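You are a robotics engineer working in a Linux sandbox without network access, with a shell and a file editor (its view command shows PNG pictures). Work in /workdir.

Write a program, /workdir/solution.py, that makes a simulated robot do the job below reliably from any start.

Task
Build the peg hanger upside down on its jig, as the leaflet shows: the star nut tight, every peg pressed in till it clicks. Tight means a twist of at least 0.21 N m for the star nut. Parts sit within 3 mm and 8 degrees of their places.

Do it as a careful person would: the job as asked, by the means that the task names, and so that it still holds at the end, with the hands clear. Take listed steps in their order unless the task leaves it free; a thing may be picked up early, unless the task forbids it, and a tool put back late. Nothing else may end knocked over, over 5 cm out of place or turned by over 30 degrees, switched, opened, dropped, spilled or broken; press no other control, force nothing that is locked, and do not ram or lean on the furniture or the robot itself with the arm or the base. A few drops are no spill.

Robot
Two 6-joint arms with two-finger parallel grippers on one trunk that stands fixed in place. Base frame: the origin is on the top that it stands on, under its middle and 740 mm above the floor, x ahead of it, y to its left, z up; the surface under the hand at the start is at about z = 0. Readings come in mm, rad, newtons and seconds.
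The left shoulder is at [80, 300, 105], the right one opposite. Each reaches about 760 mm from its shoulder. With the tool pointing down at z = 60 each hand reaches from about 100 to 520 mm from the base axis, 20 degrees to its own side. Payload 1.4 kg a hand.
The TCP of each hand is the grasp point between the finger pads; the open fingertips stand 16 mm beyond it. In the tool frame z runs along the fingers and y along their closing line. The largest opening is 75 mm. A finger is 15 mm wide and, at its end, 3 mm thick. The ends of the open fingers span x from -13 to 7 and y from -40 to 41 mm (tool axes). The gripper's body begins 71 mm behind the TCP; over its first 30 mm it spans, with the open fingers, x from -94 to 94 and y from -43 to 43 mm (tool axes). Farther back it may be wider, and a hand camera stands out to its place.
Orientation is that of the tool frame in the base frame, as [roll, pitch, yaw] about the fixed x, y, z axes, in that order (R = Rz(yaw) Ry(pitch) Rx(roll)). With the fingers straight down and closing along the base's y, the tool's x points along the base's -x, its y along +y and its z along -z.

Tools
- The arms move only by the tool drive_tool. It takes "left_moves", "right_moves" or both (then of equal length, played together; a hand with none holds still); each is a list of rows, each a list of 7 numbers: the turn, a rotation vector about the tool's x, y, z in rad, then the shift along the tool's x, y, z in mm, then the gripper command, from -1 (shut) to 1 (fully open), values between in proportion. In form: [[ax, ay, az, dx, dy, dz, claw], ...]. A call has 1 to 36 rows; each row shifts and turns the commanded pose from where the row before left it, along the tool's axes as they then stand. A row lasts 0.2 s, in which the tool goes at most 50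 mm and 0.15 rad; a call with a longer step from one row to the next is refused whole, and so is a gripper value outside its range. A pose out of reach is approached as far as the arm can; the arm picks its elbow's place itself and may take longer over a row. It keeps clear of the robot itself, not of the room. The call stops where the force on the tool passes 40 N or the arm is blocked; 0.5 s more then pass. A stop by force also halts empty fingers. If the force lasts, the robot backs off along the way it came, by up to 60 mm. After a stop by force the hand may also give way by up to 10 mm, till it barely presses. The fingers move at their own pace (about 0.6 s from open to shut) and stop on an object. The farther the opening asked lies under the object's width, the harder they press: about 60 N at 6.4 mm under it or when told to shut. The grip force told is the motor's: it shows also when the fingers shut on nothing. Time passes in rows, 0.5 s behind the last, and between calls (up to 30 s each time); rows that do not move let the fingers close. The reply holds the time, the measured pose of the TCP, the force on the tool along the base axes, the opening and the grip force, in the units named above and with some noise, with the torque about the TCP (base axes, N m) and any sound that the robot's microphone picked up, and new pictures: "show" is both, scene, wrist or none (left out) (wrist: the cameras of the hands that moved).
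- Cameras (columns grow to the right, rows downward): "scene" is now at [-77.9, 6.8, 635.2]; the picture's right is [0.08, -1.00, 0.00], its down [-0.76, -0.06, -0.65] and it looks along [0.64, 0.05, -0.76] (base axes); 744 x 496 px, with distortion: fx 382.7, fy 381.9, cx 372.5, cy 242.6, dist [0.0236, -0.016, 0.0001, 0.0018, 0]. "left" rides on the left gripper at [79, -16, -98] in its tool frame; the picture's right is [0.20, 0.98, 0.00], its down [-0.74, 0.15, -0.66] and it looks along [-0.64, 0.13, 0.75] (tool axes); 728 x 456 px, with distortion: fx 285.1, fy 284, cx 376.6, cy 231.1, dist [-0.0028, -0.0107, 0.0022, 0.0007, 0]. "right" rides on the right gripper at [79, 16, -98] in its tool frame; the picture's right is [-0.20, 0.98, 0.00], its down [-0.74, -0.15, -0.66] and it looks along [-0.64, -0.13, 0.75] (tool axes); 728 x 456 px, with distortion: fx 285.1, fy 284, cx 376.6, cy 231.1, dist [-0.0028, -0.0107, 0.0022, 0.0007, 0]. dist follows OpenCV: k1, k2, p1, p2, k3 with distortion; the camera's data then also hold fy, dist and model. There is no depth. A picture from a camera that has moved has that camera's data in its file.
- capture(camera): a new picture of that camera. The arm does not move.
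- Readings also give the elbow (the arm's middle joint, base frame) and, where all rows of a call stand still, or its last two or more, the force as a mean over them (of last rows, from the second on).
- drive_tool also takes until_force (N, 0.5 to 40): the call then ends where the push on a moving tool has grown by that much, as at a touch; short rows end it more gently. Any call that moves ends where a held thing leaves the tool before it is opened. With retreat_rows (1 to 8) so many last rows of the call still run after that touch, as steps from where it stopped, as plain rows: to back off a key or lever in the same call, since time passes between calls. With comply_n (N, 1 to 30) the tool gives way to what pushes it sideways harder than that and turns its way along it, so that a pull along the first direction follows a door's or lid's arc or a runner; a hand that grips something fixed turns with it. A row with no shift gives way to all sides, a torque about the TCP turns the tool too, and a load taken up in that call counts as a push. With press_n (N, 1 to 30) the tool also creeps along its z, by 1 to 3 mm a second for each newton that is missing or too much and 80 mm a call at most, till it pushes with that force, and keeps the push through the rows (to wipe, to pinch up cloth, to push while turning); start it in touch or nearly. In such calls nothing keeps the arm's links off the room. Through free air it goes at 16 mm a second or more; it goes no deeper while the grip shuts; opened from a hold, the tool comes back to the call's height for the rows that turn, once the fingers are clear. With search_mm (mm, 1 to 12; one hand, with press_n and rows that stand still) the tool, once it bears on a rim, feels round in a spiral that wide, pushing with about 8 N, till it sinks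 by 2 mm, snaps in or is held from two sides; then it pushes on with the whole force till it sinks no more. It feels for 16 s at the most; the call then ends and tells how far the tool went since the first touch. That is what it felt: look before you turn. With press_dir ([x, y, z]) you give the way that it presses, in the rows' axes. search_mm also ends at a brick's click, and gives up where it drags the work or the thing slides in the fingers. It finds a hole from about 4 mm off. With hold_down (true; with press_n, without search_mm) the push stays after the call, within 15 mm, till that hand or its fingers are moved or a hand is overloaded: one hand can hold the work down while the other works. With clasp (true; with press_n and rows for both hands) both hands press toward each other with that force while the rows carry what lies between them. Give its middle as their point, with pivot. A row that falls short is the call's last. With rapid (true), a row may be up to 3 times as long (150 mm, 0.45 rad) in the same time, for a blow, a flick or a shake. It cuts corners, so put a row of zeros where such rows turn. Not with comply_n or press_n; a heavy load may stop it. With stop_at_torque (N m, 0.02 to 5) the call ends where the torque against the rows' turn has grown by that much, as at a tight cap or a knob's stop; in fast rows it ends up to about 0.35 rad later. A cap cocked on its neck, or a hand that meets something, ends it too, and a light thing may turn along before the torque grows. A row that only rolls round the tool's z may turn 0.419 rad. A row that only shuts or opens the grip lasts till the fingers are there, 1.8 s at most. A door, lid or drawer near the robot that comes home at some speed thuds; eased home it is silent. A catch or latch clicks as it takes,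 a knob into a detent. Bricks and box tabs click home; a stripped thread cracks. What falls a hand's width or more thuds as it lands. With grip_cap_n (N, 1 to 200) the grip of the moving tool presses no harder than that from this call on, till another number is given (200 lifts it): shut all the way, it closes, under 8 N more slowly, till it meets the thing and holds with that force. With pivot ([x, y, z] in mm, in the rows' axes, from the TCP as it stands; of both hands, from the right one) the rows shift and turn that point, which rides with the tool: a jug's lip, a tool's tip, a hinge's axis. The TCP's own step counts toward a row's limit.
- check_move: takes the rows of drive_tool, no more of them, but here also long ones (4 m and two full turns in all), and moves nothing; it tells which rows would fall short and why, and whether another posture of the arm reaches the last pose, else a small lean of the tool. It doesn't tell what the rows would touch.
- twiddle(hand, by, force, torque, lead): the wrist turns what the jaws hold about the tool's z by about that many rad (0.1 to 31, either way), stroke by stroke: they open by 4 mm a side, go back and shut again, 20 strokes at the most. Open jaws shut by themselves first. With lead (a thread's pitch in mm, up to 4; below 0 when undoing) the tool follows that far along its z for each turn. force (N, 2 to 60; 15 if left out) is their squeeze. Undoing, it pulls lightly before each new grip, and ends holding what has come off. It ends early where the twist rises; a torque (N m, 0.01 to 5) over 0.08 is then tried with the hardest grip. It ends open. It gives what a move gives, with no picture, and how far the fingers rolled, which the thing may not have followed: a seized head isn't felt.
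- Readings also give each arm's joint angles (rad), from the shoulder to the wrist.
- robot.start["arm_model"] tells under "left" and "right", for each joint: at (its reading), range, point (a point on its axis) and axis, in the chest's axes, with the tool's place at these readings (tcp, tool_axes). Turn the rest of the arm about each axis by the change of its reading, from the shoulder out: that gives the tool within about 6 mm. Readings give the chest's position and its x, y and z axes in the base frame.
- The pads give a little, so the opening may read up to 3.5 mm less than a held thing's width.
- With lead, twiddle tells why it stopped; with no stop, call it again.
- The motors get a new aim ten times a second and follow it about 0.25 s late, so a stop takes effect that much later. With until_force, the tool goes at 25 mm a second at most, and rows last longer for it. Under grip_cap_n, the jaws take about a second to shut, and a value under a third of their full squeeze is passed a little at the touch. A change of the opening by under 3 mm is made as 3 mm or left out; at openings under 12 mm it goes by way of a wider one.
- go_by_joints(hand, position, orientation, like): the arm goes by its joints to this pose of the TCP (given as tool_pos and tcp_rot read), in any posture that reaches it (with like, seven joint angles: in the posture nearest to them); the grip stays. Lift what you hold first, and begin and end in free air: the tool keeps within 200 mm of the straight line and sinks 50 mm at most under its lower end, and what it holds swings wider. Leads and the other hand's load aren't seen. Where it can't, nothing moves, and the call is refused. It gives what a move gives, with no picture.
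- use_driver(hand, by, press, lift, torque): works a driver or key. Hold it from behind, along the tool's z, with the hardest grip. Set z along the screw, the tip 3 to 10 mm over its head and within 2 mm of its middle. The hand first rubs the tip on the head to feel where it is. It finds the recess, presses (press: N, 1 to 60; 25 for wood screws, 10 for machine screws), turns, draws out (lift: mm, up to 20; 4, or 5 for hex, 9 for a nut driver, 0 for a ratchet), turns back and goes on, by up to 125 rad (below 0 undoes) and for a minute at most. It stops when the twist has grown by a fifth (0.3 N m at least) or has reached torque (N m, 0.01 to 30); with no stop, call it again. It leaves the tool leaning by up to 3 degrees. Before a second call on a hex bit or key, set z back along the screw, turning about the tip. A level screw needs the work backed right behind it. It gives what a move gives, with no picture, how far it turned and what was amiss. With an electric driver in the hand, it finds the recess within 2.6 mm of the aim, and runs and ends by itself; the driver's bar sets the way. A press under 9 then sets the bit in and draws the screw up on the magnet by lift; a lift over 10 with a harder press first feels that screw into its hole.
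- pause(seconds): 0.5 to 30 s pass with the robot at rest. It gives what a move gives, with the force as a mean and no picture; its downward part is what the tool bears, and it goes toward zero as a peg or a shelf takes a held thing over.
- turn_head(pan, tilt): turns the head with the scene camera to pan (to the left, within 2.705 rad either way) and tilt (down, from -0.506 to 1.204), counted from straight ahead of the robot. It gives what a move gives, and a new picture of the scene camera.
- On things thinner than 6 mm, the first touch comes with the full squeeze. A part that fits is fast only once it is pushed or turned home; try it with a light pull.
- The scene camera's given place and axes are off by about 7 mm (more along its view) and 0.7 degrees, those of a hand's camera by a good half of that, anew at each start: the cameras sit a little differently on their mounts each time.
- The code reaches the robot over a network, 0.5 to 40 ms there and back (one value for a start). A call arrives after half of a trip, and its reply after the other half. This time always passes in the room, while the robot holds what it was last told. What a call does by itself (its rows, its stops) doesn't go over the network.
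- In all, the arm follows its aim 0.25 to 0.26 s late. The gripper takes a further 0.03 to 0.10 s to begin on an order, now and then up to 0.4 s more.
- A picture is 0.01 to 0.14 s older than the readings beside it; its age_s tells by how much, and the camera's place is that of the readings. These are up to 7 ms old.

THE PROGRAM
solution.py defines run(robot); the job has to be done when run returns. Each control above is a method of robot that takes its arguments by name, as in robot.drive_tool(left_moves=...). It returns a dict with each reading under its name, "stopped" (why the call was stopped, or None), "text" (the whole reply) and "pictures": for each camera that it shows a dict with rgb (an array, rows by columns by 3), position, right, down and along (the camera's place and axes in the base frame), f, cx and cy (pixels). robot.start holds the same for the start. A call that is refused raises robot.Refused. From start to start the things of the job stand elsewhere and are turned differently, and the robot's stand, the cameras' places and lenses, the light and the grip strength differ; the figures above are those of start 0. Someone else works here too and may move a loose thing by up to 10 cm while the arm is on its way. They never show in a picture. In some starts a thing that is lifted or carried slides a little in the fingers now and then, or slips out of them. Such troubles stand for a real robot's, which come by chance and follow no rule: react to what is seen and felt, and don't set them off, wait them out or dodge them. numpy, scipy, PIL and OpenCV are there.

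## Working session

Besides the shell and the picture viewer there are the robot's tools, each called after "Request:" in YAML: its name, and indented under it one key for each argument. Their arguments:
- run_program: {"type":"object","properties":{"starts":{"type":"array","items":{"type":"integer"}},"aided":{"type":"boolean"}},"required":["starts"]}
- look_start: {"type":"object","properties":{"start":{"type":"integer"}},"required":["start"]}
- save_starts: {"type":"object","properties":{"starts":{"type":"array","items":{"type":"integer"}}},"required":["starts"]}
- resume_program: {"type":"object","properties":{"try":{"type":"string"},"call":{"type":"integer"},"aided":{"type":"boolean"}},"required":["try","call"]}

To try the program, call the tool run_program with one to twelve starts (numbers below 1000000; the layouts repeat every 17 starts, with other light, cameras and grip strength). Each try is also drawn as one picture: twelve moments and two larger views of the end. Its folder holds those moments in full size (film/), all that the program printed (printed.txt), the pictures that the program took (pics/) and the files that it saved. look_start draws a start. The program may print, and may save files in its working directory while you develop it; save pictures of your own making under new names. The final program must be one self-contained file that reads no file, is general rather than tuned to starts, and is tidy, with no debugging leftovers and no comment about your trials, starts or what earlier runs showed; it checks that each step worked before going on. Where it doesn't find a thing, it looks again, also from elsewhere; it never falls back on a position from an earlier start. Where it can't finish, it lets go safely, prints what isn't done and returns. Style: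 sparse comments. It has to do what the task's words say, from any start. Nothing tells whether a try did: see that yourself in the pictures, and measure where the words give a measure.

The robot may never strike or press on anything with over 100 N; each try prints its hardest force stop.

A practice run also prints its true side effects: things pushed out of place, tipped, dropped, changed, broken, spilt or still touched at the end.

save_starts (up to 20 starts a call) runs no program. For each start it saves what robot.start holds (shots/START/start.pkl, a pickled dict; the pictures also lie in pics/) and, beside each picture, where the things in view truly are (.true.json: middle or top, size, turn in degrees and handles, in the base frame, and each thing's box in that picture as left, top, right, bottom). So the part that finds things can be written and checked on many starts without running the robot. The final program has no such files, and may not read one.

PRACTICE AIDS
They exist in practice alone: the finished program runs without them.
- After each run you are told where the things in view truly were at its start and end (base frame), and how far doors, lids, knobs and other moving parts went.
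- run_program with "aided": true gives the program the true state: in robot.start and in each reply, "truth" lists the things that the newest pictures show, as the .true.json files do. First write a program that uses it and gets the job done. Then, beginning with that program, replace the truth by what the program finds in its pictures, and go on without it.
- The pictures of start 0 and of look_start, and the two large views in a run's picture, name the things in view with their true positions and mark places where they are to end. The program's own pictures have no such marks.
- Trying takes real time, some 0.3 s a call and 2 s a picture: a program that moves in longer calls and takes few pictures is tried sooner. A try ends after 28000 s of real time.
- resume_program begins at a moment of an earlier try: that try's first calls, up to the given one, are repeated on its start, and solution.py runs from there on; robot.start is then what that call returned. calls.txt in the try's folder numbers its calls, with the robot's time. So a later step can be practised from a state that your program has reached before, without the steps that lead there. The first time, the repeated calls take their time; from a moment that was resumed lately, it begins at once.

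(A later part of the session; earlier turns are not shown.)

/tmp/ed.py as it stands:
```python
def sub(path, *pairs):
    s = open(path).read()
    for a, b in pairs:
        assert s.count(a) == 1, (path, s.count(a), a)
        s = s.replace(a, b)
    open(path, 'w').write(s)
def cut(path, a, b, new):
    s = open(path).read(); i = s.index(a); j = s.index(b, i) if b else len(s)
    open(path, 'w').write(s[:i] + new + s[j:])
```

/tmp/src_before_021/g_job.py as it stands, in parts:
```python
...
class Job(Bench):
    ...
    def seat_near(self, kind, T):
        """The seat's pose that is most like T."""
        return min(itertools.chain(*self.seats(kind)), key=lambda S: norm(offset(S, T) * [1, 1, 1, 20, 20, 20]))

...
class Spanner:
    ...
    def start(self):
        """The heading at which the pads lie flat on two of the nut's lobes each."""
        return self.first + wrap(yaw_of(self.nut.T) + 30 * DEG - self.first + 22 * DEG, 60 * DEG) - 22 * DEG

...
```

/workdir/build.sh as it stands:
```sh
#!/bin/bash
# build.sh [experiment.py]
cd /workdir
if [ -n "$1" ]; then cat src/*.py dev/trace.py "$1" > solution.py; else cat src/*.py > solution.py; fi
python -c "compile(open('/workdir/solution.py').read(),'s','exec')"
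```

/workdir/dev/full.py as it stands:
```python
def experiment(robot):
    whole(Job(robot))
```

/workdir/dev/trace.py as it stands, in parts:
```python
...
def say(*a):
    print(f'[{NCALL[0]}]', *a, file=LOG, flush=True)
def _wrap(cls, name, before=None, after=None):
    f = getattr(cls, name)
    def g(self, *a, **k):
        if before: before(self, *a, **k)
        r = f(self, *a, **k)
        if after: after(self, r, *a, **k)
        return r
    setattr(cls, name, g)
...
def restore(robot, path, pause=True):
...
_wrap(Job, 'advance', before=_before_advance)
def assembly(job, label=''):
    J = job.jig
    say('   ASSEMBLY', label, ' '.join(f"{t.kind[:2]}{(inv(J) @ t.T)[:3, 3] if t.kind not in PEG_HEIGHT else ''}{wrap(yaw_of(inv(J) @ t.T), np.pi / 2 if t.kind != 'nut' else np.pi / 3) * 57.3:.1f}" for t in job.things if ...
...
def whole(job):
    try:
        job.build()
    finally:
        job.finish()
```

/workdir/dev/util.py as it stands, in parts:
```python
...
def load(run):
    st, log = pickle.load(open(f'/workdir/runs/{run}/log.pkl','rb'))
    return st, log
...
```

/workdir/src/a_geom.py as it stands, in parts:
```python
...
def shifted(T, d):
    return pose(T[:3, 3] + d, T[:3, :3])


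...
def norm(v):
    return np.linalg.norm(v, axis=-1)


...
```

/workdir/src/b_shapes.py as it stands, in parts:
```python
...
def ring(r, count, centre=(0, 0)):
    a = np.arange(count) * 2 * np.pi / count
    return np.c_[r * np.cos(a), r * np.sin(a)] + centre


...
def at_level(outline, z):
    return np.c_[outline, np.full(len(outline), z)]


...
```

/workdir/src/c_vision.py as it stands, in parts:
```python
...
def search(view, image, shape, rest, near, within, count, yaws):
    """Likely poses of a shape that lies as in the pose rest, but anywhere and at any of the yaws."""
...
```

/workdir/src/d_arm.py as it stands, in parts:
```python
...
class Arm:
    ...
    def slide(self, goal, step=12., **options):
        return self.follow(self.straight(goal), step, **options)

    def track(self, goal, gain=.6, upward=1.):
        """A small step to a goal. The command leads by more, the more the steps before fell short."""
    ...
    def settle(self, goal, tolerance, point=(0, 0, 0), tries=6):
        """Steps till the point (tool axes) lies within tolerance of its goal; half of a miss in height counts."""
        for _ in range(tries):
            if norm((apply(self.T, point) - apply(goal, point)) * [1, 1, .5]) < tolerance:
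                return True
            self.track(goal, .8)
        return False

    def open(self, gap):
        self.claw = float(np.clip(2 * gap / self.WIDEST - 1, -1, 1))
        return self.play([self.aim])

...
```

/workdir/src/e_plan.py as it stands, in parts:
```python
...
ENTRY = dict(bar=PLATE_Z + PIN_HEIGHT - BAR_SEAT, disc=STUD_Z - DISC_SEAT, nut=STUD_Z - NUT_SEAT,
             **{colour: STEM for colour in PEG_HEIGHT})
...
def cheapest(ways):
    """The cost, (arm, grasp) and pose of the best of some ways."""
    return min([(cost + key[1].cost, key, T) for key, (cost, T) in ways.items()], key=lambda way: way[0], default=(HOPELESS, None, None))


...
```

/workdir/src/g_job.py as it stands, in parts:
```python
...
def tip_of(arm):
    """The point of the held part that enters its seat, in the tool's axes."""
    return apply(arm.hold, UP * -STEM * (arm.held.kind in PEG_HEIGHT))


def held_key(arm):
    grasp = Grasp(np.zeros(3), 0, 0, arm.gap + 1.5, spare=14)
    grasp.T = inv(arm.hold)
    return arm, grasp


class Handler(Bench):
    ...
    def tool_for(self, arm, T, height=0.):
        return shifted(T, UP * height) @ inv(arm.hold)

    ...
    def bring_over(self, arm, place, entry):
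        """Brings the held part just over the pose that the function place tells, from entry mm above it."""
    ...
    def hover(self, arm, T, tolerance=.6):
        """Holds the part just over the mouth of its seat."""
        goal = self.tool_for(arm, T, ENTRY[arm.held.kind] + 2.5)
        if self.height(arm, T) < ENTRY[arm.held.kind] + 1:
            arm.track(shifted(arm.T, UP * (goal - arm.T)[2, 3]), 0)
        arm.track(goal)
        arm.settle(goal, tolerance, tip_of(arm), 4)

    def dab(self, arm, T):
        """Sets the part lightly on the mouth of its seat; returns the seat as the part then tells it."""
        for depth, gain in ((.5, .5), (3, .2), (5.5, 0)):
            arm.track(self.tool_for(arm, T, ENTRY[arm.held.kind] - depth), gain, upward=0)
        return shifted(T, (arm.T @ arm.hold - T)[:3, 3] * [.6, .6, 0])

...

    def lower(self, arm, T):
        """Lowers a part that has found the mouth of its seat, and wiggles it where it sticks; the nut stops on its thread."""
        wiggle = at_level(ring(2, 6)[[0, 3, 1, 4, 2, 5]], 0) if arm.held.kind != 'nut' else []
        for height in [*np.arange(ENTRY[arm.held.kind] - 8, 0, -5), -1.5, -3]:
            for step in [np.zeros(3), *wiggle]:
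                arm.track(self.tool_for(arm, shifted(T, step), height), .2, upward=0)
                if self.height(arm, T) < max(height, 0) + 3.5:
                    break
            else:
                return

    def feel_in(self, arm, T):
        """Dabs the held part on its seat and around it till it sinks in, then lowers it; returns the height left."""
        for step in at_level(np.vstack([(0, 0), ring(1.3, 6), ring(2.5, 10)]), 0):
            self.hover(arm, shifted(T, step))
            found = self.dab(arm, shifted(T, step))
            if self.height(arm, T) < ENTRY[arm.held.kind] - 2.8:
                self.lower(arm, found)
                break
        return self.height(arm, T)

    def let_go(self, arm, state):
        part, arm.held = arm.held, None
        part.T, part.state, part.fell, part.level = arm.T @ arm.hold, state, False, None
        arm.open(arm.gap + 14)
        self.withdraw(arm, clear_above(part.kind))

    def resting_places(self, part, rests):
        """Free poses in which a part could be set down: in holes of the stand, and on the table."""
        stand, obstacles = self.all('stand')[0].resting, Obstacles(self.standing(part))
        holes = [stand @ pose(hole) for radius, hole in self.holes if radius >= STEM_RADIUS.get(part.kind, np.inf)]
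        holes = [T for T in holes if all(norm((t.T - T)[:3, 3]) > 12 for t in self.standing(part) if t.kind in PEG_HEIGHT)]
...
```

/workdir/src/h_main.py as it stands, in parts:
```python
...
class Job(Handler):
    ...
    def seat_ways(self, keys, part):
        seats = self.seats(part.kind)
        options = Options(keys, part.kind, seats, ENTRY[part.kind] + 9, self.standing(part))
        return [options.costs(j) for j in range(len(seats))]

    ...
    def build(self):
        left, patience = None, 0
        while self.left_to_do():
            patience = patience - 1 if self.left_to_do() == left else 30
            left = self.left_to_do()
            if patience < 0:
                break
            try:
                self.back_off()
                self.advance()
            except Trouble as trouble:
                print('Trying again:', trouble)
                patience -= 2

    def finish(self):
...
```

```bash
cd /workdir && sed -n 160,240p runs/032_start113/trace.txt | cut -c1-190; grep -n "TROUBLE\|PICK.*disc\|seated disc" runs/032_start114/trace.txt | cut -c1-200
```

```text
[178]    . shut 24.6 50.1
[180] look#30 l cam [ 0.6 -0.1  0.2  0.0  0.1  0.0] ji:0.55/29 ba:0.83/69 di*:0.86/221
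[180]       hold moved (tool axes) [-1.7  0.4 -1.6] [ 0.0 -0.5  0.0] part at [244.3  27.4  41.9] [  0.5   0.6 -30.8]
[182] look#31 l cam [-0.0 -0.6 -0.0  0.0  0.0  0.2] hu:0.72/176 ji:0.78/94 ba:0.91/92 ba:0.75/87 ba:0.77/130 ba:0.90/128 di*:0.84/221
[182]       hold moved (tool axes) [ 0.0  0.0 -0.0] [-0.1  0.1  0.0] part at [ -1.4  -1.2 170.2] [  0.6   0.3 -20.0]
[184]       track miss [-0.4 -0.9 -1.0  0.0  0.1  0.2] lead [0.5 0.5 1.2] F [ 6.9 -6.6  3.8]
[185]       track miss [-0.9  0.1  0.4 -0.1  0.2  0.1] lead [0.7 1.0 1.7] F [ 1.3 -1.8  1.7]
[186]       track miss [ 0.2 -0.1 -0.6  0.0  0.0 -0.3] lead [1.2 0.9 1.5] F [ 1.3 -2.0  1.1]
[187] look#32 l cam [-0.2 -0.6 -0.5  0.0 -0.1  0.1] hu:0.78/132 ji:0.79/103 ba:0.88/116 ba:0.80/108 ba:0.81/122 ba:0.90/198 di*:0.84/221
[187]       hold moved (tool axes) [ 0.1 -0.0 -0.1] [0.0 0.1 0.0] part at [ -0.9  -0.1 142.6] [  0.0   0.0 -20.4]
[188]       track miss [-0.4  0.5 -0.6 -0.1 -0.1 -0.2] lead [1.1 1.1 1.8] F [ 1.8 -3.6  2.8]
[189]       track miss [-0.5  0.4 -0.6 -0.1 -0.1 -0.2] lead [1.4 0.7 2.2] F [-0.2 -0.6 -0.1]
[190]       track miss [-0.4  0.2 -0.4 -0.1 -0.1 -0.2] lead [1.9 0.5 2.7] F [-0.3  1.0 -2.4]
[190]    settle True miss [-0.4  0.1 -0.4] lag [  2.1   2.6 -15.1   7.3   7.1   3.5]
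[191]       track miss [ 0.4 -0.2  2.6  0.1 -0.4  0.1] lead [2.1 0.5 2.7] F [-2.2  2.0 -1.1]
[192]       track miss [ 0.2 -1.3  3.4 -0.0 -0.4 -0.0] lead [2.0 0.5 2.6] F [ 1.5 -2.2  3.7]
[193]       track miss [ 0.8  0.1  2.6  0.1 -0.3  0.1] lead [2.0 0.5 2.6] F [ 1.8 -1.3  1.9]
[193]    . dab off [0.85, 0.12, -2.9] F [ 1.8 -1.3  1.9]
[194]       track miss [ 0.0 -0.2  2.1  0.2 -0.2  0.2] lead [1.8 0.5 2.6] F [ 0.7 -1.9  1.1]
[195]       track miss [0.7 0.4 0.1 0.2 0.1 0.2] lead [1.8 0.5 2.5] F [ 1.8 -3.4  2.0]
[196]       track miss [ 0.4  0.2  2.9 -0.0 -0.1  0.1] lead [1.7 0.4 2.5] F [ 1.2 -2.5  3.7]
[197]       track miss [ 0.2  0.5  7.8 -0.5 -0.6  0.1] lead [1.6 0.4 2.5] F [ 0.8 -2.0  4.6]
[198]       track miss [-1.4  0.8  7.6 -0.5 -0.5  0.0] lead [1.5 0.3 2.5] F [-3.7  2.2 -0.5]
[199]       track miss [ 1.1 -0.7  7.9 -0.6 -0.6 -0.2] lead [1.7 0.2 2.6] F [ 5.8 -4.3  5.9]
[200]       track miss [-0.6 -1.1  7.8 -0.6 -0.5 -0.0] lead [1.5 0.4 2.6] F [-4.9  5.1 -2.4]
[201]       track miss [ 0.1  1.0  7.6 -0.4 -0.3  0.1] lead [1.6 0.6 2.6] F [-0.7  1.7  1.5]
[202]       track miss [ 1.2 -1.4  8.0 -0.5 -0.3  0.2] lead [1.6 0.4 2.6] F [-0.6 -0.9  1.8]
[203]       track miss [-1.7  0.9  7.7 -0.1 -0.1  0.0] lead [1.3 0.7 2.6] F [-5.9  7.1 -2.5]
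[203]    feel_in left 16.5
[203] TROUBLE the lock disc does not go down on its seat
[206] look#33 l cam [ 0.2  0.0  0.4 -0.0  0.1  0.0] hu:0.73/171 ji:0.77/93 ba:0.91/90 ba:0.77/78 ba:0.75/153 ba:0.90/118 di*:0.83/220
[206]       hold moved (tool axes) [ 0.0 -0.0  0.0] [ 0.0  0.1 -0.0] part at [  0.4   0.3 170.7] [  0.5   0.2 -19.8]
[208]       track miss [-0.1  0.1 -0.6  0.3  0.3  0.0] lead [ 0.1 -0.2  1.2] F [1.1 0.0 2.1]
[209]       track miss [ 0.0  0.6 -0.7  0.3  0.1  0.2] lead [ 0.2 -0.3  1.6] F [ 1.4 -0.7  1.1]
[210]       track miss [-0.4 -0.2  0.0 -0.2 -0.2  0.0] lead [ 0.3 -0.7  1.9] F [-3.3  5.0 -4.5]
[211] look#34 l cam [ 0.4  0.1  0.7 -0.1  0.2  0.0] hu:0.77/140 ji:0.81/101 ba:0.89/114 ba:0.81/100 ba:0.81/124 ba:0.88/198 di*:0.84/221
[211]       hold moved (tool axes) [ 0.0 -0.0 -0.0] [ 0.0 -0.1  0.0] part at [  0.7   0.2 143.4] [ -0.3  -0.2 -19.8]
[212]       track miss [-0.1  0.9  1.5 -0.0 -0.2 -0.2] lead [ 0.5 -0.6  1.8] F [0.9 1.2 2.4]
[213]       track miss [-0.1  0.1  1.7 -0.1 -0.3 -0.2] lead [ 0.7 -1.2  0.6] F [0.4 0.8 1.1]
[214]       track miss [ 0.1  0.0  0.5 -0.1 -0.1  0.2] lead [ 0.8 -1.3 -0.7] F [-1.6  1.4 -1.7]
[214]    settle True miss [0.2 0.0 0.5] lag [-0.8  5.6 -2.1 -2.7 -1.4  0.0]
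[215]       track miss [ 0.7 -0.0  0.0 -0.1 -0.1  0.3] lead [ 0.7 -1.3 -0.7] F [ 1.8 -2.3  3.4]
[216]       track miss [ 0.5 -0.3  0.7 -0.1 -0.1  0.2] lead [ 0.6 -1.3 -0.7] F [0.1 0.5 0.4]
[217]       track miss [ 0.5 -0.4  0.1 -0.0  0.0  0.2] lead [ 0.5 -1.3 -0.7] F [ 0.4 -0.2  0.5]
[217]    . dab off [0.5, -0.42, -5.38] F [ 0.4 -0.2  0.5]
[218]       track miss [ 0.5 -0.1 -0.1 -0.0 -0.1 -0.0] lead [ 0.5 -1.2 -0.6] F [ 0.3 -0.6  1.3]
[219]       track miss [-0.0 -0.8  0.2  0.1  0.1  0.0] lead [ 0.4 -1.2 -0.6] F [ 4.5 -4.1  2.8]
[220]       track miss [ 0.5 -0.3  3.1 -0.1 -0.2  0.1] lead [ 0.5 -1.0 -0.5] F [ 4.3 -4.0  5.9]
[221]       track miss [ 0.2 -0.4  7.9 -0.5 -0.6  0.1] lead [ 0.4 -1.0 -0.5] F [ 0.7 -1.2  4.4]
[222]       track miss [-1.3  0.1  7.7 -0.5 -0.6  0.1] lead [ 0.4 -0.9 -0.5] F [-2.1  1.4  2.8]
[223]       track miss [ 1.9 -0.5  7.8 -0.5 -0.6 -0.0] lead [ 0.7 -0.9 -0.4] F [0.2 0.8 3.4]
[224]       track miss [-0.1 -1.1  7.7 -0.5 -0.6  0.2] lead [ 0.4 -0.8 -0.4] F [-0.7 -0.6  3.7]
[225]       track miss [ 0.7  1.2  7.8 -0.5 -0.6  0.1] lead [ 0.3 -0.5 -0.3] F [-1.4  3.0  2.6]
[226]       track miss [ 1.7 -1.3  7.9 -0.6 -0.6  0.1] lead [ 0.2 -0.7 -0.2] F [ 1.2 -1.4  4.7]
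[227]       track miss [-0.9  1.1  7.9 -0.2 -0.3 -0.1] lead [-0.1 -0.5 -0.1] F [-3.0  2.4  2.7]
[227]    feel_in left 16.8
[227] TROUBLE the lock disc does not go down on its seat
[230] look#35 l cam [-0.1 -0.5 -0.1  0.1 -0.0  0.1] hu:0.72/177 ji:0.79/93 ba:0.91/91 ba:0.79/80 ba:0.74/140 ba:0.90/124 di*:0.84/219
[230]       hold moved (tool axes) [-0.0 -0.0  0.0] [ 0.0  0.1 -0.0] part at [ -0.5   0.4 170.7] [  0.5   0.2 -20.1]
[232]       track miss [-0.8  0.0 -1.2  0.3  0.4 -0.1] lead [-0.2 -0.3  0.9] F [ 3.3 -3.0  1.6]
[233]       track miss [ 0.3 -0.5 -0.6 -0.2 -0.0  0.0] lead [ 0.4 -0.3  1.5] F [ 1.2 -3.0  0.7]
[234]       track miss [-0.2 -0.5 -0.1 -0.0  0.1 -0.1] lead [0.2 0.0 1.8] F [ 2.1 -1.8  1.8]
[235] look#36 l cam [-0.1 -0.2  0.1 -0.0  0.0  0.0] hu:0.78/134 ji:0.80/103 ba:0.89/120 ba:0.80/104 ba:0.79/121 ba:0.89/199 di*:0.84/220
[235]       hold moved (tool axes) [ 0.0  0.0 -0.1] [-0.0 -0.0  0.0] part at [ -0.6  -0.4 143.4] [ -0.0   0.0 -20.1]
[236]       track miss [ 0.3  0.1  0.1 -0.2 -0.1  0.1] lead [0.3 0.3 1.9] F [ 0.3 -0.5  1.9]
[236]    settle True miss [0.3 0.1 0.1] lag [-2.1 -2.9 -3.0  2.2  5.4  0.1]
[237]       track miss [-0.1  0.2  1.2  0.1 -0.1 -0.1] lead [0.2 0.2 1.9] F [ 2.5 -3.1  2.3]
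[238]       track miss [ 0.4  0.2  0.9  0.2 -0.1  0.1] lead [0.2 0.2 1.8] F [ 0.8 -2.6  0.9]
[239]       track miss [ 0.5  0.9  0.2  0.3 -0.0  0.1] lead [0.2 0.2 1.8] F [ 4.0 -4.4  3.1]
[239]    . dab off [0.48, 1.07, -5.31] F [ 4.0 -4.4  3.1]
[240]       track miss [-0.3 -0.5 -0.8  0.4  0.1 -0.0] lead [0.1 0.1 1.7] F [ 2.2 -1.3  1.7]
[241]       track miss [-0.4 -0.5 -0.5  0.4  0.1 -0.0] lead [0.1 0.2 1.6] F [ 2.9 -3.4  1.6]
[242]       track miss [-0.9 -0.5 -0.9  0.4  0.1 -0.0] lead [0.1 0.3 1.6] F [ 1.3 -2.4  1.1]
[243]       track miss [-0.5  0.3 -0.5  0.4  0.1 -0.0] lead [0.3 0.4 1.6] F [ 2.1 -1.8  0.6]
[244]       track miss [-0.7 -1.0  0.6 -0.3 -0.2  0.0] lead [0.4 0.4 1.5] F [ 5.1 -5.8  3.6]
[245]       track miss [-0.0 -0.2  1.3 -0.3 -0.2  0.1] lead [0.5 0.5 1.5] F [ 0.3 -0.2  1.7]
[246]       track miss [ 0.1  0.0  2.9 -0.3 -0.2  0.1] lead [0.5 0.5 1.4] F [ 1.4 -2.8  2.7]
[246]    feel_in left -0.1
[249] look#37 l cam [ 0.2  0.1  0.1 -0.1 -0.0 -0.0] hu:0.65/124 ji:0.83/114 ba:0.89/39 ba:0.84/143 ba:0.81/150 di:0.78/218 ba:0.90/100
[249]    seated disc [-0.0 -0.1 -0.2 -0.2 -0.1  0.1]
[249] PICK right nut[444, -281, 0]21 lean 20 w 33 at [-2.6  1.5 18.9] heading -30 real 237
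171:[185] PICK left disc[492, 126, 0]-6 lean 25 w 26 at [-3.4  0.0 23.6] heading 0 real 180
206:[219] TROUBLE the lock disc does not go down on its seat
231:[243]    seated disc [ 0.9  0.8  0.3 -0.0 -0.1 -0.0]
234:[247] TROUBLE the star nut is not where it was
```

```bash
cd /workdir && cat > /tmp/w.py <<'E'
import glob,re
for f in sorted(glob.glob('runs/0[123]*/trace.txt')):
    L=open(f).read().split('\n'); kind=None; seq=[]; on=False
    for l in L:
        m=re.search(r'PICK \w+ ([a-z]+)\[',l)
        if m: kind=m[1]
        if '. dab off' in l: seq=[]; dab=l; nd=globals().get('nd',0)+1
        elif 'track miss' in l:
            v=[float(x) for x in re.findall(r'-?\d+\.\d',l.split('miss')[1])[:3]]; seq.append(v)
        elif 'feel_in left' in l:
            exp=dict(bar=3,disc=7,nut=99).get(kind,3)
            if len(seq)>exp: print(f[5:-10],kind,l.strip(),'dabs',nd,re.search(r'off (\[.*?\])',dab)[1],[v[2] for v in seq])
            nd=0
        elif 'PRESS' in l: nd=0
E
python /tmp/w.py | cut -c1-220; grep -c "seated disc" runs/0[123]*/trace.txt | grep -vc ":0"
```

```text
027_start55 bar [149]    feel_in left 0.3 dabs 1 [0.5, -0.6, -3.63] [3.5, 3.0, 1.8, 3.1]
027_start64 disc [186]    feel_in left -0.0 dabs 1 [-0.54, -0.32, -6.11] [-0.8, -0.6, 3.3, 8.0, 8.0, -1.3, -0.6, 1.6, 3.0]
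027_start67 disc [439]    feel_in left 13.2 dabs 5 [0.35, 0.16, -3.03] [3.1, 3.2, 3.1, 5.6, 4.5, 4.5, 4.3, 4.5, 4.5, 4.4]
027_start67 disc [459]    feel_in left 0.5 dabs 1 [-0.08, -0.03, -5.26] [0.4, 0.5, 1.5, 3.6, 1.5, 2.4, 3.0, 3.5]
027_start67 red [1315]    feel_in left 5.8 dabs 5 [0.02, 0.68, -2.85] [3.7, 3.7, 3.8, 3.8, 4.0, 4.0, 3.7]
027_start67 red [1405]    feel_in left 6.4 dabs 9 [-0.51, -0.63, -3.45] [4.5, 4.4, 4.3, 4.5, 4.6, 4.6, 4.4]
028_start70 disc [188]    feel_in left -0.0 dabs 1 [-0.07, -0.67, -4.32] [1.0, 2.6, 3.6, 2.6, 2.5, 2.2, 3.8, 3.0]
028_start72 disc [218]    feel_in left 1.4 dabs 4 [-0.08, -0.29, -3.57] [2.3, 2.3, 2.4, 2.4, 4.0, 2.9, 3.3, 4.4]
028_start75 bar [149]    feel_in left 2.2 dabs 1 [-0.07, 0.57, -3.02] [3.5, 2.6, 4.6, 5.0]
030_start96 disc [237]    feel_in left 16.4 dabs 2 [0.47, 0.23, -6.67] [-1.4, -1.0, 3.1, 7.6, 7.8, 7.9, 8.0, 7.8, 7.6, 7.6]
030_start96 disc [262]    feel_in left 16.6 dabs 1 [-0.02, -0.72, -4.99] [0.8, 1.7, 3.1, 7.8, 7.8, 7.9, 7.8, 7.6, 7.6, 7.7]
032_start113 disc [203]    feel_in left 16.5 dabs 1 [0.85, 0.12, -2.9] [2.1, 0.1, 2.9, 7.8, 7.6, 7.9, 7.8, 7.6, 8.0, 7.7]
032_start113 disc [227]    feel_in left 16.8 dabs 1 [0.5, -0.42, -5.38] [-0.1, 0.2, 3.1, 7.9, 7.7, 7.8, 7.7, 7.8, 7.9, 7.9]
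032_start114 disc [219]    feel_in left 16.4 dabs 1 [-0.42, -0.29, -5.84] [0.1, 0.9, 2.9, 7.8, 7.7, 7.7, 8.1, 7.8, 8.0, 7.6]
36
```

```bash
cd /workdir && grep -n "TROUBLE\|PUT DOWN\|MAKE_WAY" runs/032_start102/trace.txt | cut -c1-200; n=$(grep -n "does not go into" runs/032_start102/trace.txt | head -1 | cut -d: -f1); sed -n "1,${n}p" runs/032_start102/trace.txt | tail -190 | grep -v "track miss\|settle" | cut -c1-200 | tail -48
```

```text
632:[784] MAKE_WAY red[174, -293, 15]89 
645:[799] PUT DOWN [ 177.6 -187.1   15.0] 88 0
819:[933] TROUBLE the red peg does not go into the stand
820:[934] PUT DOWN [ 229.9 -188.4   15.0] 133 0
[779]     drive_tool None ['heard: snap']
[782]    PRESS True height 0.4
[784] MAKE_WAY red[174, -293, 15]89 
[784] PICK left red[174, -293, 15]89 lean 45 w 16 at [ 4.9 -0.0 23.0] heading 180 real 1198
[787] look#116 l cam [ 0.3 -1.5 -0.2  0.3  0.1  0.0] st:0.72/48 re:0.82/83 gr:0.85/137
[789] look#117 l cam [ 0.6 -1.6 -0.2  0.3  0.0  0.2] st:0.77/74 re:0.77/123 gr:0.80/161
[796]    . shut 15.8 59.4
[799] look#118 l cam [ 0.4 -1.0  0.1  0.1  0.0  0.1] st:0.85/122 gr:0.78/168 re*:0.65/98
[799]       hold moved (tool axes) [ 0.9 -0.3 -0.1] [ 0.3 -0.2 -0.4] part at [-351.4 -124.2   51.4] [ 1.2 -1.0 41.4]
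[799] PUT DOWN [ 177.6 -187.1   15.0] 88 0
[801] look#119 l cam [ 0.6 -1.2 -0.7  0.3  0.1  0.2] st:0.85/211 gr:0.85/86 re*:0.66/98
[801]       hold moved (tool axes) [ 0.1  0.0 -0.2] [ 0.0 -0.0 -0.0] part at [-276.3  -54.2   56.8] [ 0.9 -0.3 42.0]
[806] look#120 l cam [ 0.2  0.1 -0.1  0.0  0.0  0.1] st:0.86/175 gr:0.79/56 re*:0.67/98
[806]       hold moved (tool axes) [ 0.0 -0.0 -0.1] [ 0.0  0.1 -0.0] part at [-275.3  -54.7   30.1] [ 0.1 -0.1 41.6]
[811]    . dab off [0.58, -3.5, 0.28] F [ 1.3 -2.9  2.6]
[812] look#121 l cam [ 0.2 -0.2 -0.4  0.1  0.1  0.0] st:0.86/167 gr:0.80/66 re*:0.66/98
[812]       hold moved (tool axes) [ 0.0 -0.0 -0.0] [-0.0 -0.0 -0.0] part at [-284.8  -51.1   25.0] [-0.6  0.7 41.4]
[812]    . rim off [-7.02, -4.05, -0.0]
[821]    . dab off [1.31, -2.31, -0.24] F [0.1 0.3 1.7]
[830]    . dab off [0.13, -0.46, -0.35] F [-0.5 -0.3  1.2]
[838]    . dab off [0.72, -1.68, 1.49] F [-0.1  0.0  2.1]
[846]    . dab off [-0.03, -1.74, 0.08] F [ 0.2 -0.5  1.1]
[851]    . dab off [0.47, -1.58, 0.01] F [-0.5  0.4  1.6]
[856]    . dab off [0.53, -1.59, 1.29] F [0.5 0.3 0.8]
[864]    . dab off [0.67, 0.12, -0.18] F [-1.5  1.8  1.8]
[871]    . dab off [0.21, -0.76, 0.43] F [-0.1 -0.6  1.3]
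[877]    . dab off [0.23, -0.78, -0.31] F [-0.2  0.1  1.8]
[884]    . dab off [0.66, -0.59, -0.06] F [ 0.5 -1.1  0.7]
[889]    . dab off [0.98, -0.8, 0.84] F [ 0.5 -0.3  1.0]
[898]    . dab off [0.28, -1.4, -0.27] F [-2.6  6.5  0.7]
[904]    . dab off [0.2, -2.21, -0.19] F [ 0.9 -0.5  1.9]
[909]    . dab off [0.32, -1.91, -0.22] F [-1.5  1.8  1.4]
[915]    . dab off [0.53, -1.8, -0.12] F [ 0.6 -0.2  1.6]
[924]    . dab off [0.11, -2.33, 0.02] F [ 0.4 -1.4  0.2]
[933]    . dab off [0.47, -0.84, -0.06] F [-0.3  0.1  0.6]
[933]    feel_in left 9.9
[933] TROUBLE the red peg does not go into the stand
```

```bash
cd /workdir && python - <<'E'
import sys; sys.path.insert(0,'/tmp')
from ed import *
cut('src/g_job.py', "    def lower(self, arm, T):", "    def let_go(self", '''    def lower(self, arm, T):
        """Lowers the part till it rests on something; returns the height left."""
        for height in [*np.arange(ENTRY[arm.held.kind] - 8, 0, -5), -1.5, -3]:
            if height < self.height(arm, T):
                arm.track(self.tool_for(arm, T, height), .2, upward=0)
            if self.height(arm, T) > max(height, 0) + 6:
                break
        return self.height(arm, T)

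    def work_down(self, arm, T):
        """Lifts a part that has caught on its way down, and lowers it again a little to each side."""
        for step in at_level(np.vstack([(0, 0), ring(.6, 4), (0, 0), ring(1.2, 6)]), 0):
            free = self.tool_for(arm, shifted(T, step), self.height(arm, T) + 2)
            arm.track(free, .6, upward=0)
            arm.settle(free, .45, tip_of(arm), 2)
            if self.lower(arm, shifted(T, step)) < 3:
                break

    def feel_in(self, arm, T):
        """Dabs the held part on its seat and around it till it sinks in, then lowers it; returns the height left.
        The nut stops on its thread."""
        for step in at_level(np.vstack([(0, 0), ring(1.3, 6), ring(2.5, 10)]), 0):
            self.hover(arm, shifted(T, step))
            found = self.dab(arm, shifted(T, step))
            if self.height(arm, T) < ENTRY[arm.held.kind] - 2.8:
                if self.lower(arm, found) > 3 and arm.held.kind != 'nut':
                    self.work_down(arm, T)
                break
        return self.height(arm, T)

''')
E
cat > dev/e9.py <<'E'
def experiment(robot):
    import glob
    pos = np.array(robot.start['left_tool_pos']) ; rp = np.array(robot.start['right_tool_pos'])
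    best = min(glob.glob('/workdir/runs/03[02]_start*/cp_*disc_held.pkl'), key=lambda f: (lambda r: norm(np.array(r['left_tool_pos']) - pos) + norm(np.array(r['right_tool_pos']) - rp))(pickle.load(open(f, 'rb'))['reply']))
    print(best)
    job = restore(robot, best[len('/workdir/runs/'):])
    arm = next(a for a in job.arms if a.held)
    part = arm.held
    chosen = cheapest(job.seat_ways([held_key(arm)], part)[0])[2]
    place = lambda: job.seat_near('disc', chosen)
    _wrap(Job, 'lower', after=lambda s, r, arm, T: say('   lowered to', round(r, 1), (arm.T @ arm.hold - place())[:2, 3]))
    for d in ((0, 0, 0), (1., 0, 0), (-1., 0, 0), (0, 1., 0), (0, -1., 0), (.8, .8, 0)):
        job.bring_over(arm, place, ENTRY['disc'])
        n = NCALL[0]
        print(d, round(job.feel_in(arm, shifted(place(), np.array(d))), 1), NCALL[0] - n)
        arm.slide(job.tool_for(arm, place(), 40), 4)
        job.busy = None
E
./build.sh dev/e9.py
```

```text
(no output)
```

Request:
resume_program:
  try: "032_start113"
  call: 180

```text
start 113: the program ran to its end; ended at 305 s after 123 calls; force stops 0; side effects: hanger disc is still touched; picture: runs/033_start113/film.png
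truly, at the start (base frame, mm): hanger arm middle [326.0, 223.0, 9.0], turned -9.0 degrees; hanger arm middle [306.0, 289.0, 9.0], turned -11.0 degrees; hanger arm middle [215.0, 372.0, 9.0], turned -156.0 degrees; hanger arm middle [427.0, 439.0, 9.0], turned -14.0 degrees; lock disc middle [476.0, 241.0, 9.0], turned -97.0 degrees; large yellow peg middle [188.0, -249.0, 43.0], turned -127.0 degrees; small red peg middle [220.0, -208.0, 34.0], turned -127.0 degrees; large yellow peg middle [261.0, -239.0, 43.0], turned -127.0 degrees; small red peg middle [157.0, -291.0, 34.0], turned -127.0 degrees; large yellow peg middle [303.0, -271.0, 43.0], turned -127.0 degrees; small red peg middle [230.0, -281.0, 34.0], turned -127.0 degrees; large yellow peg middle [240.0, -354.0, 43.0], turned -127.0 degrees; small red peg middle [271.0, -312.0, 34.0], turned -127.0 degrees; star nut middle [442.0, -276.0, 17.0], turned -97.0 degrees; green peg middle [199.0, -322.0, 39.0], turned -127.0 degrees; peg stand middle [230.0, -281.0, 8.0], turned -127.0 degrees
truly, at the end (base frame, mm): hanger arm middle [382.0, -13.0, 102.0], turned -45.0 degrees; hanger arm middle [256.0, -11.0, 102.0], turned -136.0 degrees; hanger arm middle [257.0, 114.0, 102.0], turned 134.0 degrees; hanger arm middle [384.0, 112.0, 102.0], turned 44.0 degrees; lock disc middle [319.0, 51.0, 155.0], turned -85.0 degrees; large yellow peg middle [188.0, -249.0, 43.0], turned -127.0 degrees; small red peg middle [220.0, -208.0, 34.0], turned -127.0 degrees; large yellow peg middle [261.0, -239.0, 43.0], turned -127.0 degrees; small red peg middle [157.0, -291.0, 34.0], turned -127.0 degrees; large yellow peg middle [303.0, -271.0, 43.0], turned -127.0 degrees; small red peg middle [230.0, -281.0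, 34.0], turned -127.0 degrees; large yellow peg middle [240.0, -354.0, 43.0], turned -127.0 degrees; small red peg middle [271.0, -312.0, 34.0], turned -127.0 degrees; star nut middle [442.0, -276.0, 17.0], turned -97.0 degrees; green peg middle [199.0, -322.0, 39.0], turned -127.0 degrees; hanger hub middle [319.0, 50.0, 72.0], turned -45.0 degrees
/workdir/runs/032_start113/cp_0180_disc_held.pkl
(0, 0, 0) 0.4 15
(1.0, 0, 0) 0.0 11
(-1.0, 0, 0) 0.0 12
(0, 1.0, 0) 0.0 14
(0, -1.0, 0) 0.7 12
(0.8, 0.8, 0) 0.2 11
```

```bash
cd /workdir && grep "lowered\|dab off" runs/033_start113/trace.txt | cut -c1-150; ls runs/030_start96 runs/032_start114 | grep disc_held
```

```text
[195]    . dab off [-0.21, -0.64, -7.36] F [ 3.6 -3.4  2.6]
[202]    lowered to 0.4 [ 0.1 -0.2]
[214]    . dab off [0.1, -0.07, -6.17] F [ 2.8 -1.8  1.8]
[221]    lowered to 0.0 [1.7 0.5]
[234]    . dab off [0.56, -0.58, -4.77] F [ 0.0 -0.7  0.5]
[241]    lowered to 0.0 [-0.3 -0.5]
[256]    . dab off [-0.01, -0.27, -4.55] F [ 2.9 -1.8  0.4]
[263]    lowered to 0.0 [-0.5  0.4]
[276]    . dab off [-0.23, 0.09, -4.81] F [ 1.9 -2.3  1.4]
[283]    lowered to 0.7 [-0.4 -1.9]
[295]    . dab off [0.54, 0.09, -5.55] F [ 1.1 -1.1  0.2]
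[302]    lowered to 0.2 [1.4 0.9]
cp_0207_disc_held.pkl
cp_0238_disc_held.pkl
cp_0263_disc_held.pkl
cp_0197_disc_held.pkl
cp_0220_disc_held.pkl
```

```bash
cd /workdir && python - <<'E'
import sys; sys.path.insert(0,'/tmp')
from ed import *
cut('dev/e9.py', "    for d in ((0, 0, 0)", None, '''    _wrap(Job, 'work_down', before=lambda s, arm, T: print('WORK DOWN from', round(s.height(arm, T), 1)))
    rng = np.random.default_rng(1)
    job.bring_over(arm, place, ENTRY['disc'])
    for k in range(24):
        d = np.r_[rng.normal(0, .4, 2), 0] * (k > 0)
        n = NCALL[0]
        print(d[:2], round(job.feel_in(arm, shifted(place(), d)), 1), NCALL[0] - n, end='; ')
        arm.slide(job.tool_for(arm, place(), 36), 6)
''')
E
./build.sh dev/e9.py
```

```text
(no output)
```

Request:
resume_program:
  try: "032_start113"
  call: 180

```text
start 113: the program ran to its end; ended at 568 s after 452 calls; force stops 0; side effects: hanger disc is still touched; picture: runs/034_start113/film.png
truly, at the start (base frame, mm): hanger arm middle [326.0, 223.0, 9.0], turned -9.0 degrees; hanger arm middle [306.0, 289.0, 9.0], turned -11.0 degrees; hanger arm middle [215.0, 372.0, 9.0], turned -156.0 degrees; hanger arm middle [427.0, 439.0, 9.0], turned -14.0 degrees; lock disc middle [476.0, 241.0, 9.0], turned -97.0 degrees; large yellow peg middle [188.0, -249.0, 43.0], turned -127.0 degrees; small red peg middle [220.0, -208.0, 34.0], turned -127.0 degrees; large yellow peg middle [261.0, -239.0, 43.0], turned -127.0 degrees; small red peg middle [157.0, -291.0, 34.0], turned -127.0 degrees; large yellow peg middle [303.0, -271.0, 43.0], turned -127.0 degrees; small red peg middle [230.0, -281.0, 34.0], turned -127.0 degrees; large yellow peg middle [240.0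, -354.0, 43.0], turned -127.0 degrees; small red peg middle [271.0, -312.0, 34.0], turned -127.0 degrees; star nut middle [442.0, -276.0, 17.0], turned -97.0 degrees; green peg middle [199.0, -322.0, 39.0], turned -127.0 degrees; peg stand middle [230.0, -281.0, 8.0], turned -127.0 degrees
truly, at the end (base frame, mm): hanger arm middle [383.0, -13.0, 102.0], turned -45.0 degrees; hanger arm middle [256.0, -11.0, 102.0], turned -136.0 degrees; hanger arm middle [258.0, 114.0, 102.0], turned 134.0 degrees; hanger arm middle [384.0, 113.0, 102.0], turned 44.0 degrees; lock disc middle [319.0, 51.0, 151.0], turned -73.0 degrees; large yellow peg middle [188.0, -249.0, 43.0], turned -127.0 degrees; small red peg middle [220.0, -208.0, 34.0], turned -127.0 degrees; large yellow peg middle [261.0, -239.0, 43.0], turned -127.0 degrees; small red peg middle [157.0, -291.0, 34.0], turned -127.0 degrees; large yellow peg middle [303.0, -271.0, 43.0], turned -127.0 degrees; small red peg middle [230.0, -281.0, 34.0], turned -127.0 degrees; large yellow peg middle [240.0, -354.0, 43.0], turned -127.0 degrees; small red peg middle [271.0, -312.0, 34.0], turned -127.0 degrees; star nut middle [442.0, -276.0, 17.0], turned -97.0 degrees; green peg middle [199.0, -322.0, 39.0], turned -127.0 degrees; hanger hub middle [320.0, 50.0, 72.0], turned -45.0 degrees
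/workdir/runs/032_start113/cp_0180_disc_held.pkl
[0.0 0.0] 0.0 12; [ 0.1 -0.5] -0.3 38; [0.4 0.2] -0.5 15; WORK DOWN from 16.6
[-0.2  0.2] -0.3 36; [0.1 0.1] 0.3 40; [0.0 0.2] -0.4 15; [-0.3 -0.1] -0.2 12; [-0.2  0.2] -0.1 14; [ 0.0 -0.1] -0.6 12; [-0.3 -0.1] -0.4 15; [ 0.0 -0.1] -0.5 12; [0.5 0.4] -0.5 12; [-1.1 -0.8] -0.1 29; [-0.1 -0.2] -0.2 20; [0.1 0.1] -0.4 15; [ 0.8 -0.4] -0.2 25; [-0.2  0.8] 0.0 14; [0.3 0.3] -0.3 11; [-0.2 -0.7] -0.1 11; [0.1 0.0] -0.1 11; [-0.5 -0.3] -0.2 12; [-0.0 -0.4] -0.2 12; [-0.0  0.0] -0.5 15; [ 0.0 -0.2] 1.3 13;
```

```bash
cd /workdir && grep "lowered" runs/034_start113/trace.txt | cut -c1-150 | awk '$4>2 || p {print} {p=($4>2)}'
```

```text
[282]    lowered to 16.6 [-0.2  0.8]
[291]    lowered to -0.3 [-0.2  0.2]
```

```bash
cd /workdir && python - <<'E'
import sys; sys.path.insert(0,'/tmp')
from ed import *
sub('src/h_main.py', ("""            except Trouble as trouble:
                print('Trying again:', trouble)""", """            except Exception as trouble:
                print('Trying again:', trouble)"""),
("""            except Trouble as trouble:
                print('While clearing up:', trouble)""", """            except Exception as trouble:
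                print('While clearing up:', trouble)"""),
("""    try:
        job.build()
    finally:
        job.finish()
""", """    job.build()
    job.finish()
"""))
sub('dev/trace.py', ("def assembly(job, label=''):", """_advance = Job.advance
def _logged(job):
    try:
        _advance(job)
    except Trouble:
        raise
    except Exception:
        say('BUG', traceback.format_exc()); print('BUG', traceback.format_exc()[-500:]); raise
Job.advance = _logged
def assembly(job, label=''):"""))
E
cat dev/mock.py | head -120; cat dev/mocks.sh
```

```text
exec(open('/workdir/dev/lay.py').read())
import io,contextlib,collections
class Mock:
    class Refused(Exception): pass
    def __init__(s,n):
        s.start=shot(n if n<17 else 0); s.r={k:v for k,v in s.start.items()}; s.T={h:read_pose(s.r,h) for h in HANDS}; s.width=0; s.n=0; s.rows=0; s.looks=0
    def reply(s):
        s.n+=1; s.r=dict(s.r,text='',stopped=None)
        for h in HANDS: s.r[h+'_tool_pos']=s.T[h][:3,3].tolist(); s.r[h+'_tcp_rot']=Rotation.from_matrix(s.T[h][:3,:3]).as_euler('xyz').tolist()
        return s.r
    def drive_tool(s,**k):
        for h in HANDS:
            for row in k.get(h+'_moves',()):
                assert norm(np.array(row[3:6]))<=50 and norm(np.array(row[:3]))<=.15,row
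                T=nudged(s.T[h],np.r_[row[3:6],row[:3]]); s.rows+=1; q=inverse(h,T)
                if joint_room(q)<0 or fold_gap(h,q,s.r[h+'_finger_gap'])<3: return dict(s.reply(),text=f'out of reach row {k[h+"_moves"].index(row)}')
                s.T[h]=T
                s.r[h+'_finger_gap']=s.width if row[6]<=-1 and 'grip_cap_n' in k else s.r[h+'_finger_gap'] if row[6]<=-1 else (row[6]+1)/2*75
        return s.reply()
    def pause(s,**k): return s.reply()
    def go_by_joints(s,**k): return s.reply()
class FB:
    support=1; seen=100
    def found(s,*a): return True
VERB=os.environ.get('V')
class MJ(Job):
    def get_ready(s):
        s.H,s.things=layout(s.s) if s.s<17 else random_layout(s.s); s.calibration.x[[3,27]]=-2.3*DEG
        if s.jit:
            rng=np.random.default_rng(s.jit); M=upright(*rng.normal(0,6,2),0,rng.normal(0,1)*DEG)
            for t in s.things: t.T=M@t.T
            for k in (0,24): s.calibration.x[k:k+6]+=rng.normal(0,1,6)*np.array([.6,.6,.6,1.5,1.5,1.5])*DEG
        s.all('stand')[0].state='loose'; s.holes=[(STEM_RADIUS[t.kind],(inv(s.all('stand')[0].T)@t.T)[:3,3]) for t in s.things if t.kind in PEG_HEIGHT]
        for arm in s.arms: s.park(arm)
        s.ground=[t.middle[:2] for t in s.things]+[b[:2] for b in BASE.values()]
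        s.calibrated=list(s.arms); s.all('hub')[0].state='placed'; s.log=[]
    def look(s,arm,hold_slack=None):
        s.link.robot.looks+=1
        for t in s.things:
            if norm((t.T-arm.T)[:2,3])<260: t.checked=True
        return None,{t:FB() for t in s.things}
    def pick(s,arm,part,g):
        s.link.robot.width=g.width-1.5; s.log.append(f'{part.kind[0]}{arm.hand[0].upper()}{g.lean/DEG:.0f}')
        if VERB: print('pick',s.log[-1],part.T[:3,3])
        super().pick(arm,part,g)
    def drag(s,part,onward):
        a=part.T; r=super().drag(part,onward); s.log.append(f'DRAG{r}{(part.T-a)[:2,3].round()}'); return r
    def put_down(s,arm,T): s.log.append(f'PUT{T[:3,3].round()}t{tilt_of(T)/DEG:.0f}'); super().put_down(arm,T)
    def feel_in(s,arm,T):
        s.hover(arm,T); s.dab(arm,T); arm.track(s.tool_for(arm,T,8.5 if arm.held.kind=='nut' else 0)); return s.height(arm,T)
    def find_mouth(s,arm,place):
        s.hover(arm,shifted(place(),[0,4,0])); s.hover(arm,place()); s.dab(arm,place()); return place()
    def press(s,arm,T,most): arm.track(s.tool_for(arm,T)); return True
    def tighten(s):
        s.link.robot.width=32
        for b in s.all('bar'): b.T=b.T@upright(0,0,0,2*DEG)
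        super().tighten()
    def look_over(s):
        s.turn_hanger(2*DEG); s.link.robot.width=10; super().look_over(); s.log.append(f'askew {s.askew()/DEG:.2f}')
_i=Spanner.__init__
def _init(s,job): _i(s,job); job.log.append(f'[{s.arm.hand[0].upper()}{s.lean/DEG:.0f} {(s.first-s.last)/DEG:.0f}]')
Spanner.__init__=_init
Spanner.twist=lambda s,r:1. if s.height<0 else .1
if __name__=='__main__':
  for n in sys.argv[1:]:
    n,jit=map(int,(n+':0').split(':')[:2]); jit=jit or n*(n>16)
    t0=time.time(); r=Mock(n); job=MJ(r); job.s=n; job.jit=jit
    out=io.StringIO()
    with contextlib.redirect_stdout(out): job.build(); job.finish()
    msgs=collections.Counter(l.replace('Trying again: ','')[:46] for l in out.getvalue().splitlines() if 'built' not in l)
    print(n,jit,'FAIL' if job.left_to_do() else 'ok',job.H[:2,3].round(),dict(msgs) or '',' '.join(job.log),'calls',r.n,'rows',r.rows,'looks',r.looks,'cpu',round(time.time()-t0),flush=True)
#!/bin/bash
# mocks.sh out n...
out=$1; shift; export OMP_NUM_THREADS=1 OPENBLAS_NUM_THREADS=1
printf '%s\n' "$@" | xargs -P 2 -n 1 python /workdir/dev/mock.py > $out 2>&1
```

```bash
cd /workdir && tail -8 src/h_main.py; ./build.sh dev/full.py
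```

```text
        left = [words.get(step) or name_of(step) for step in self.left_to_do()]
        print('Not done: ' + ', '.join(left) if left else 'The peg hanger is built.')


def run(robot):
    job = Job(robot)
    job.build()
    job.finish()
```

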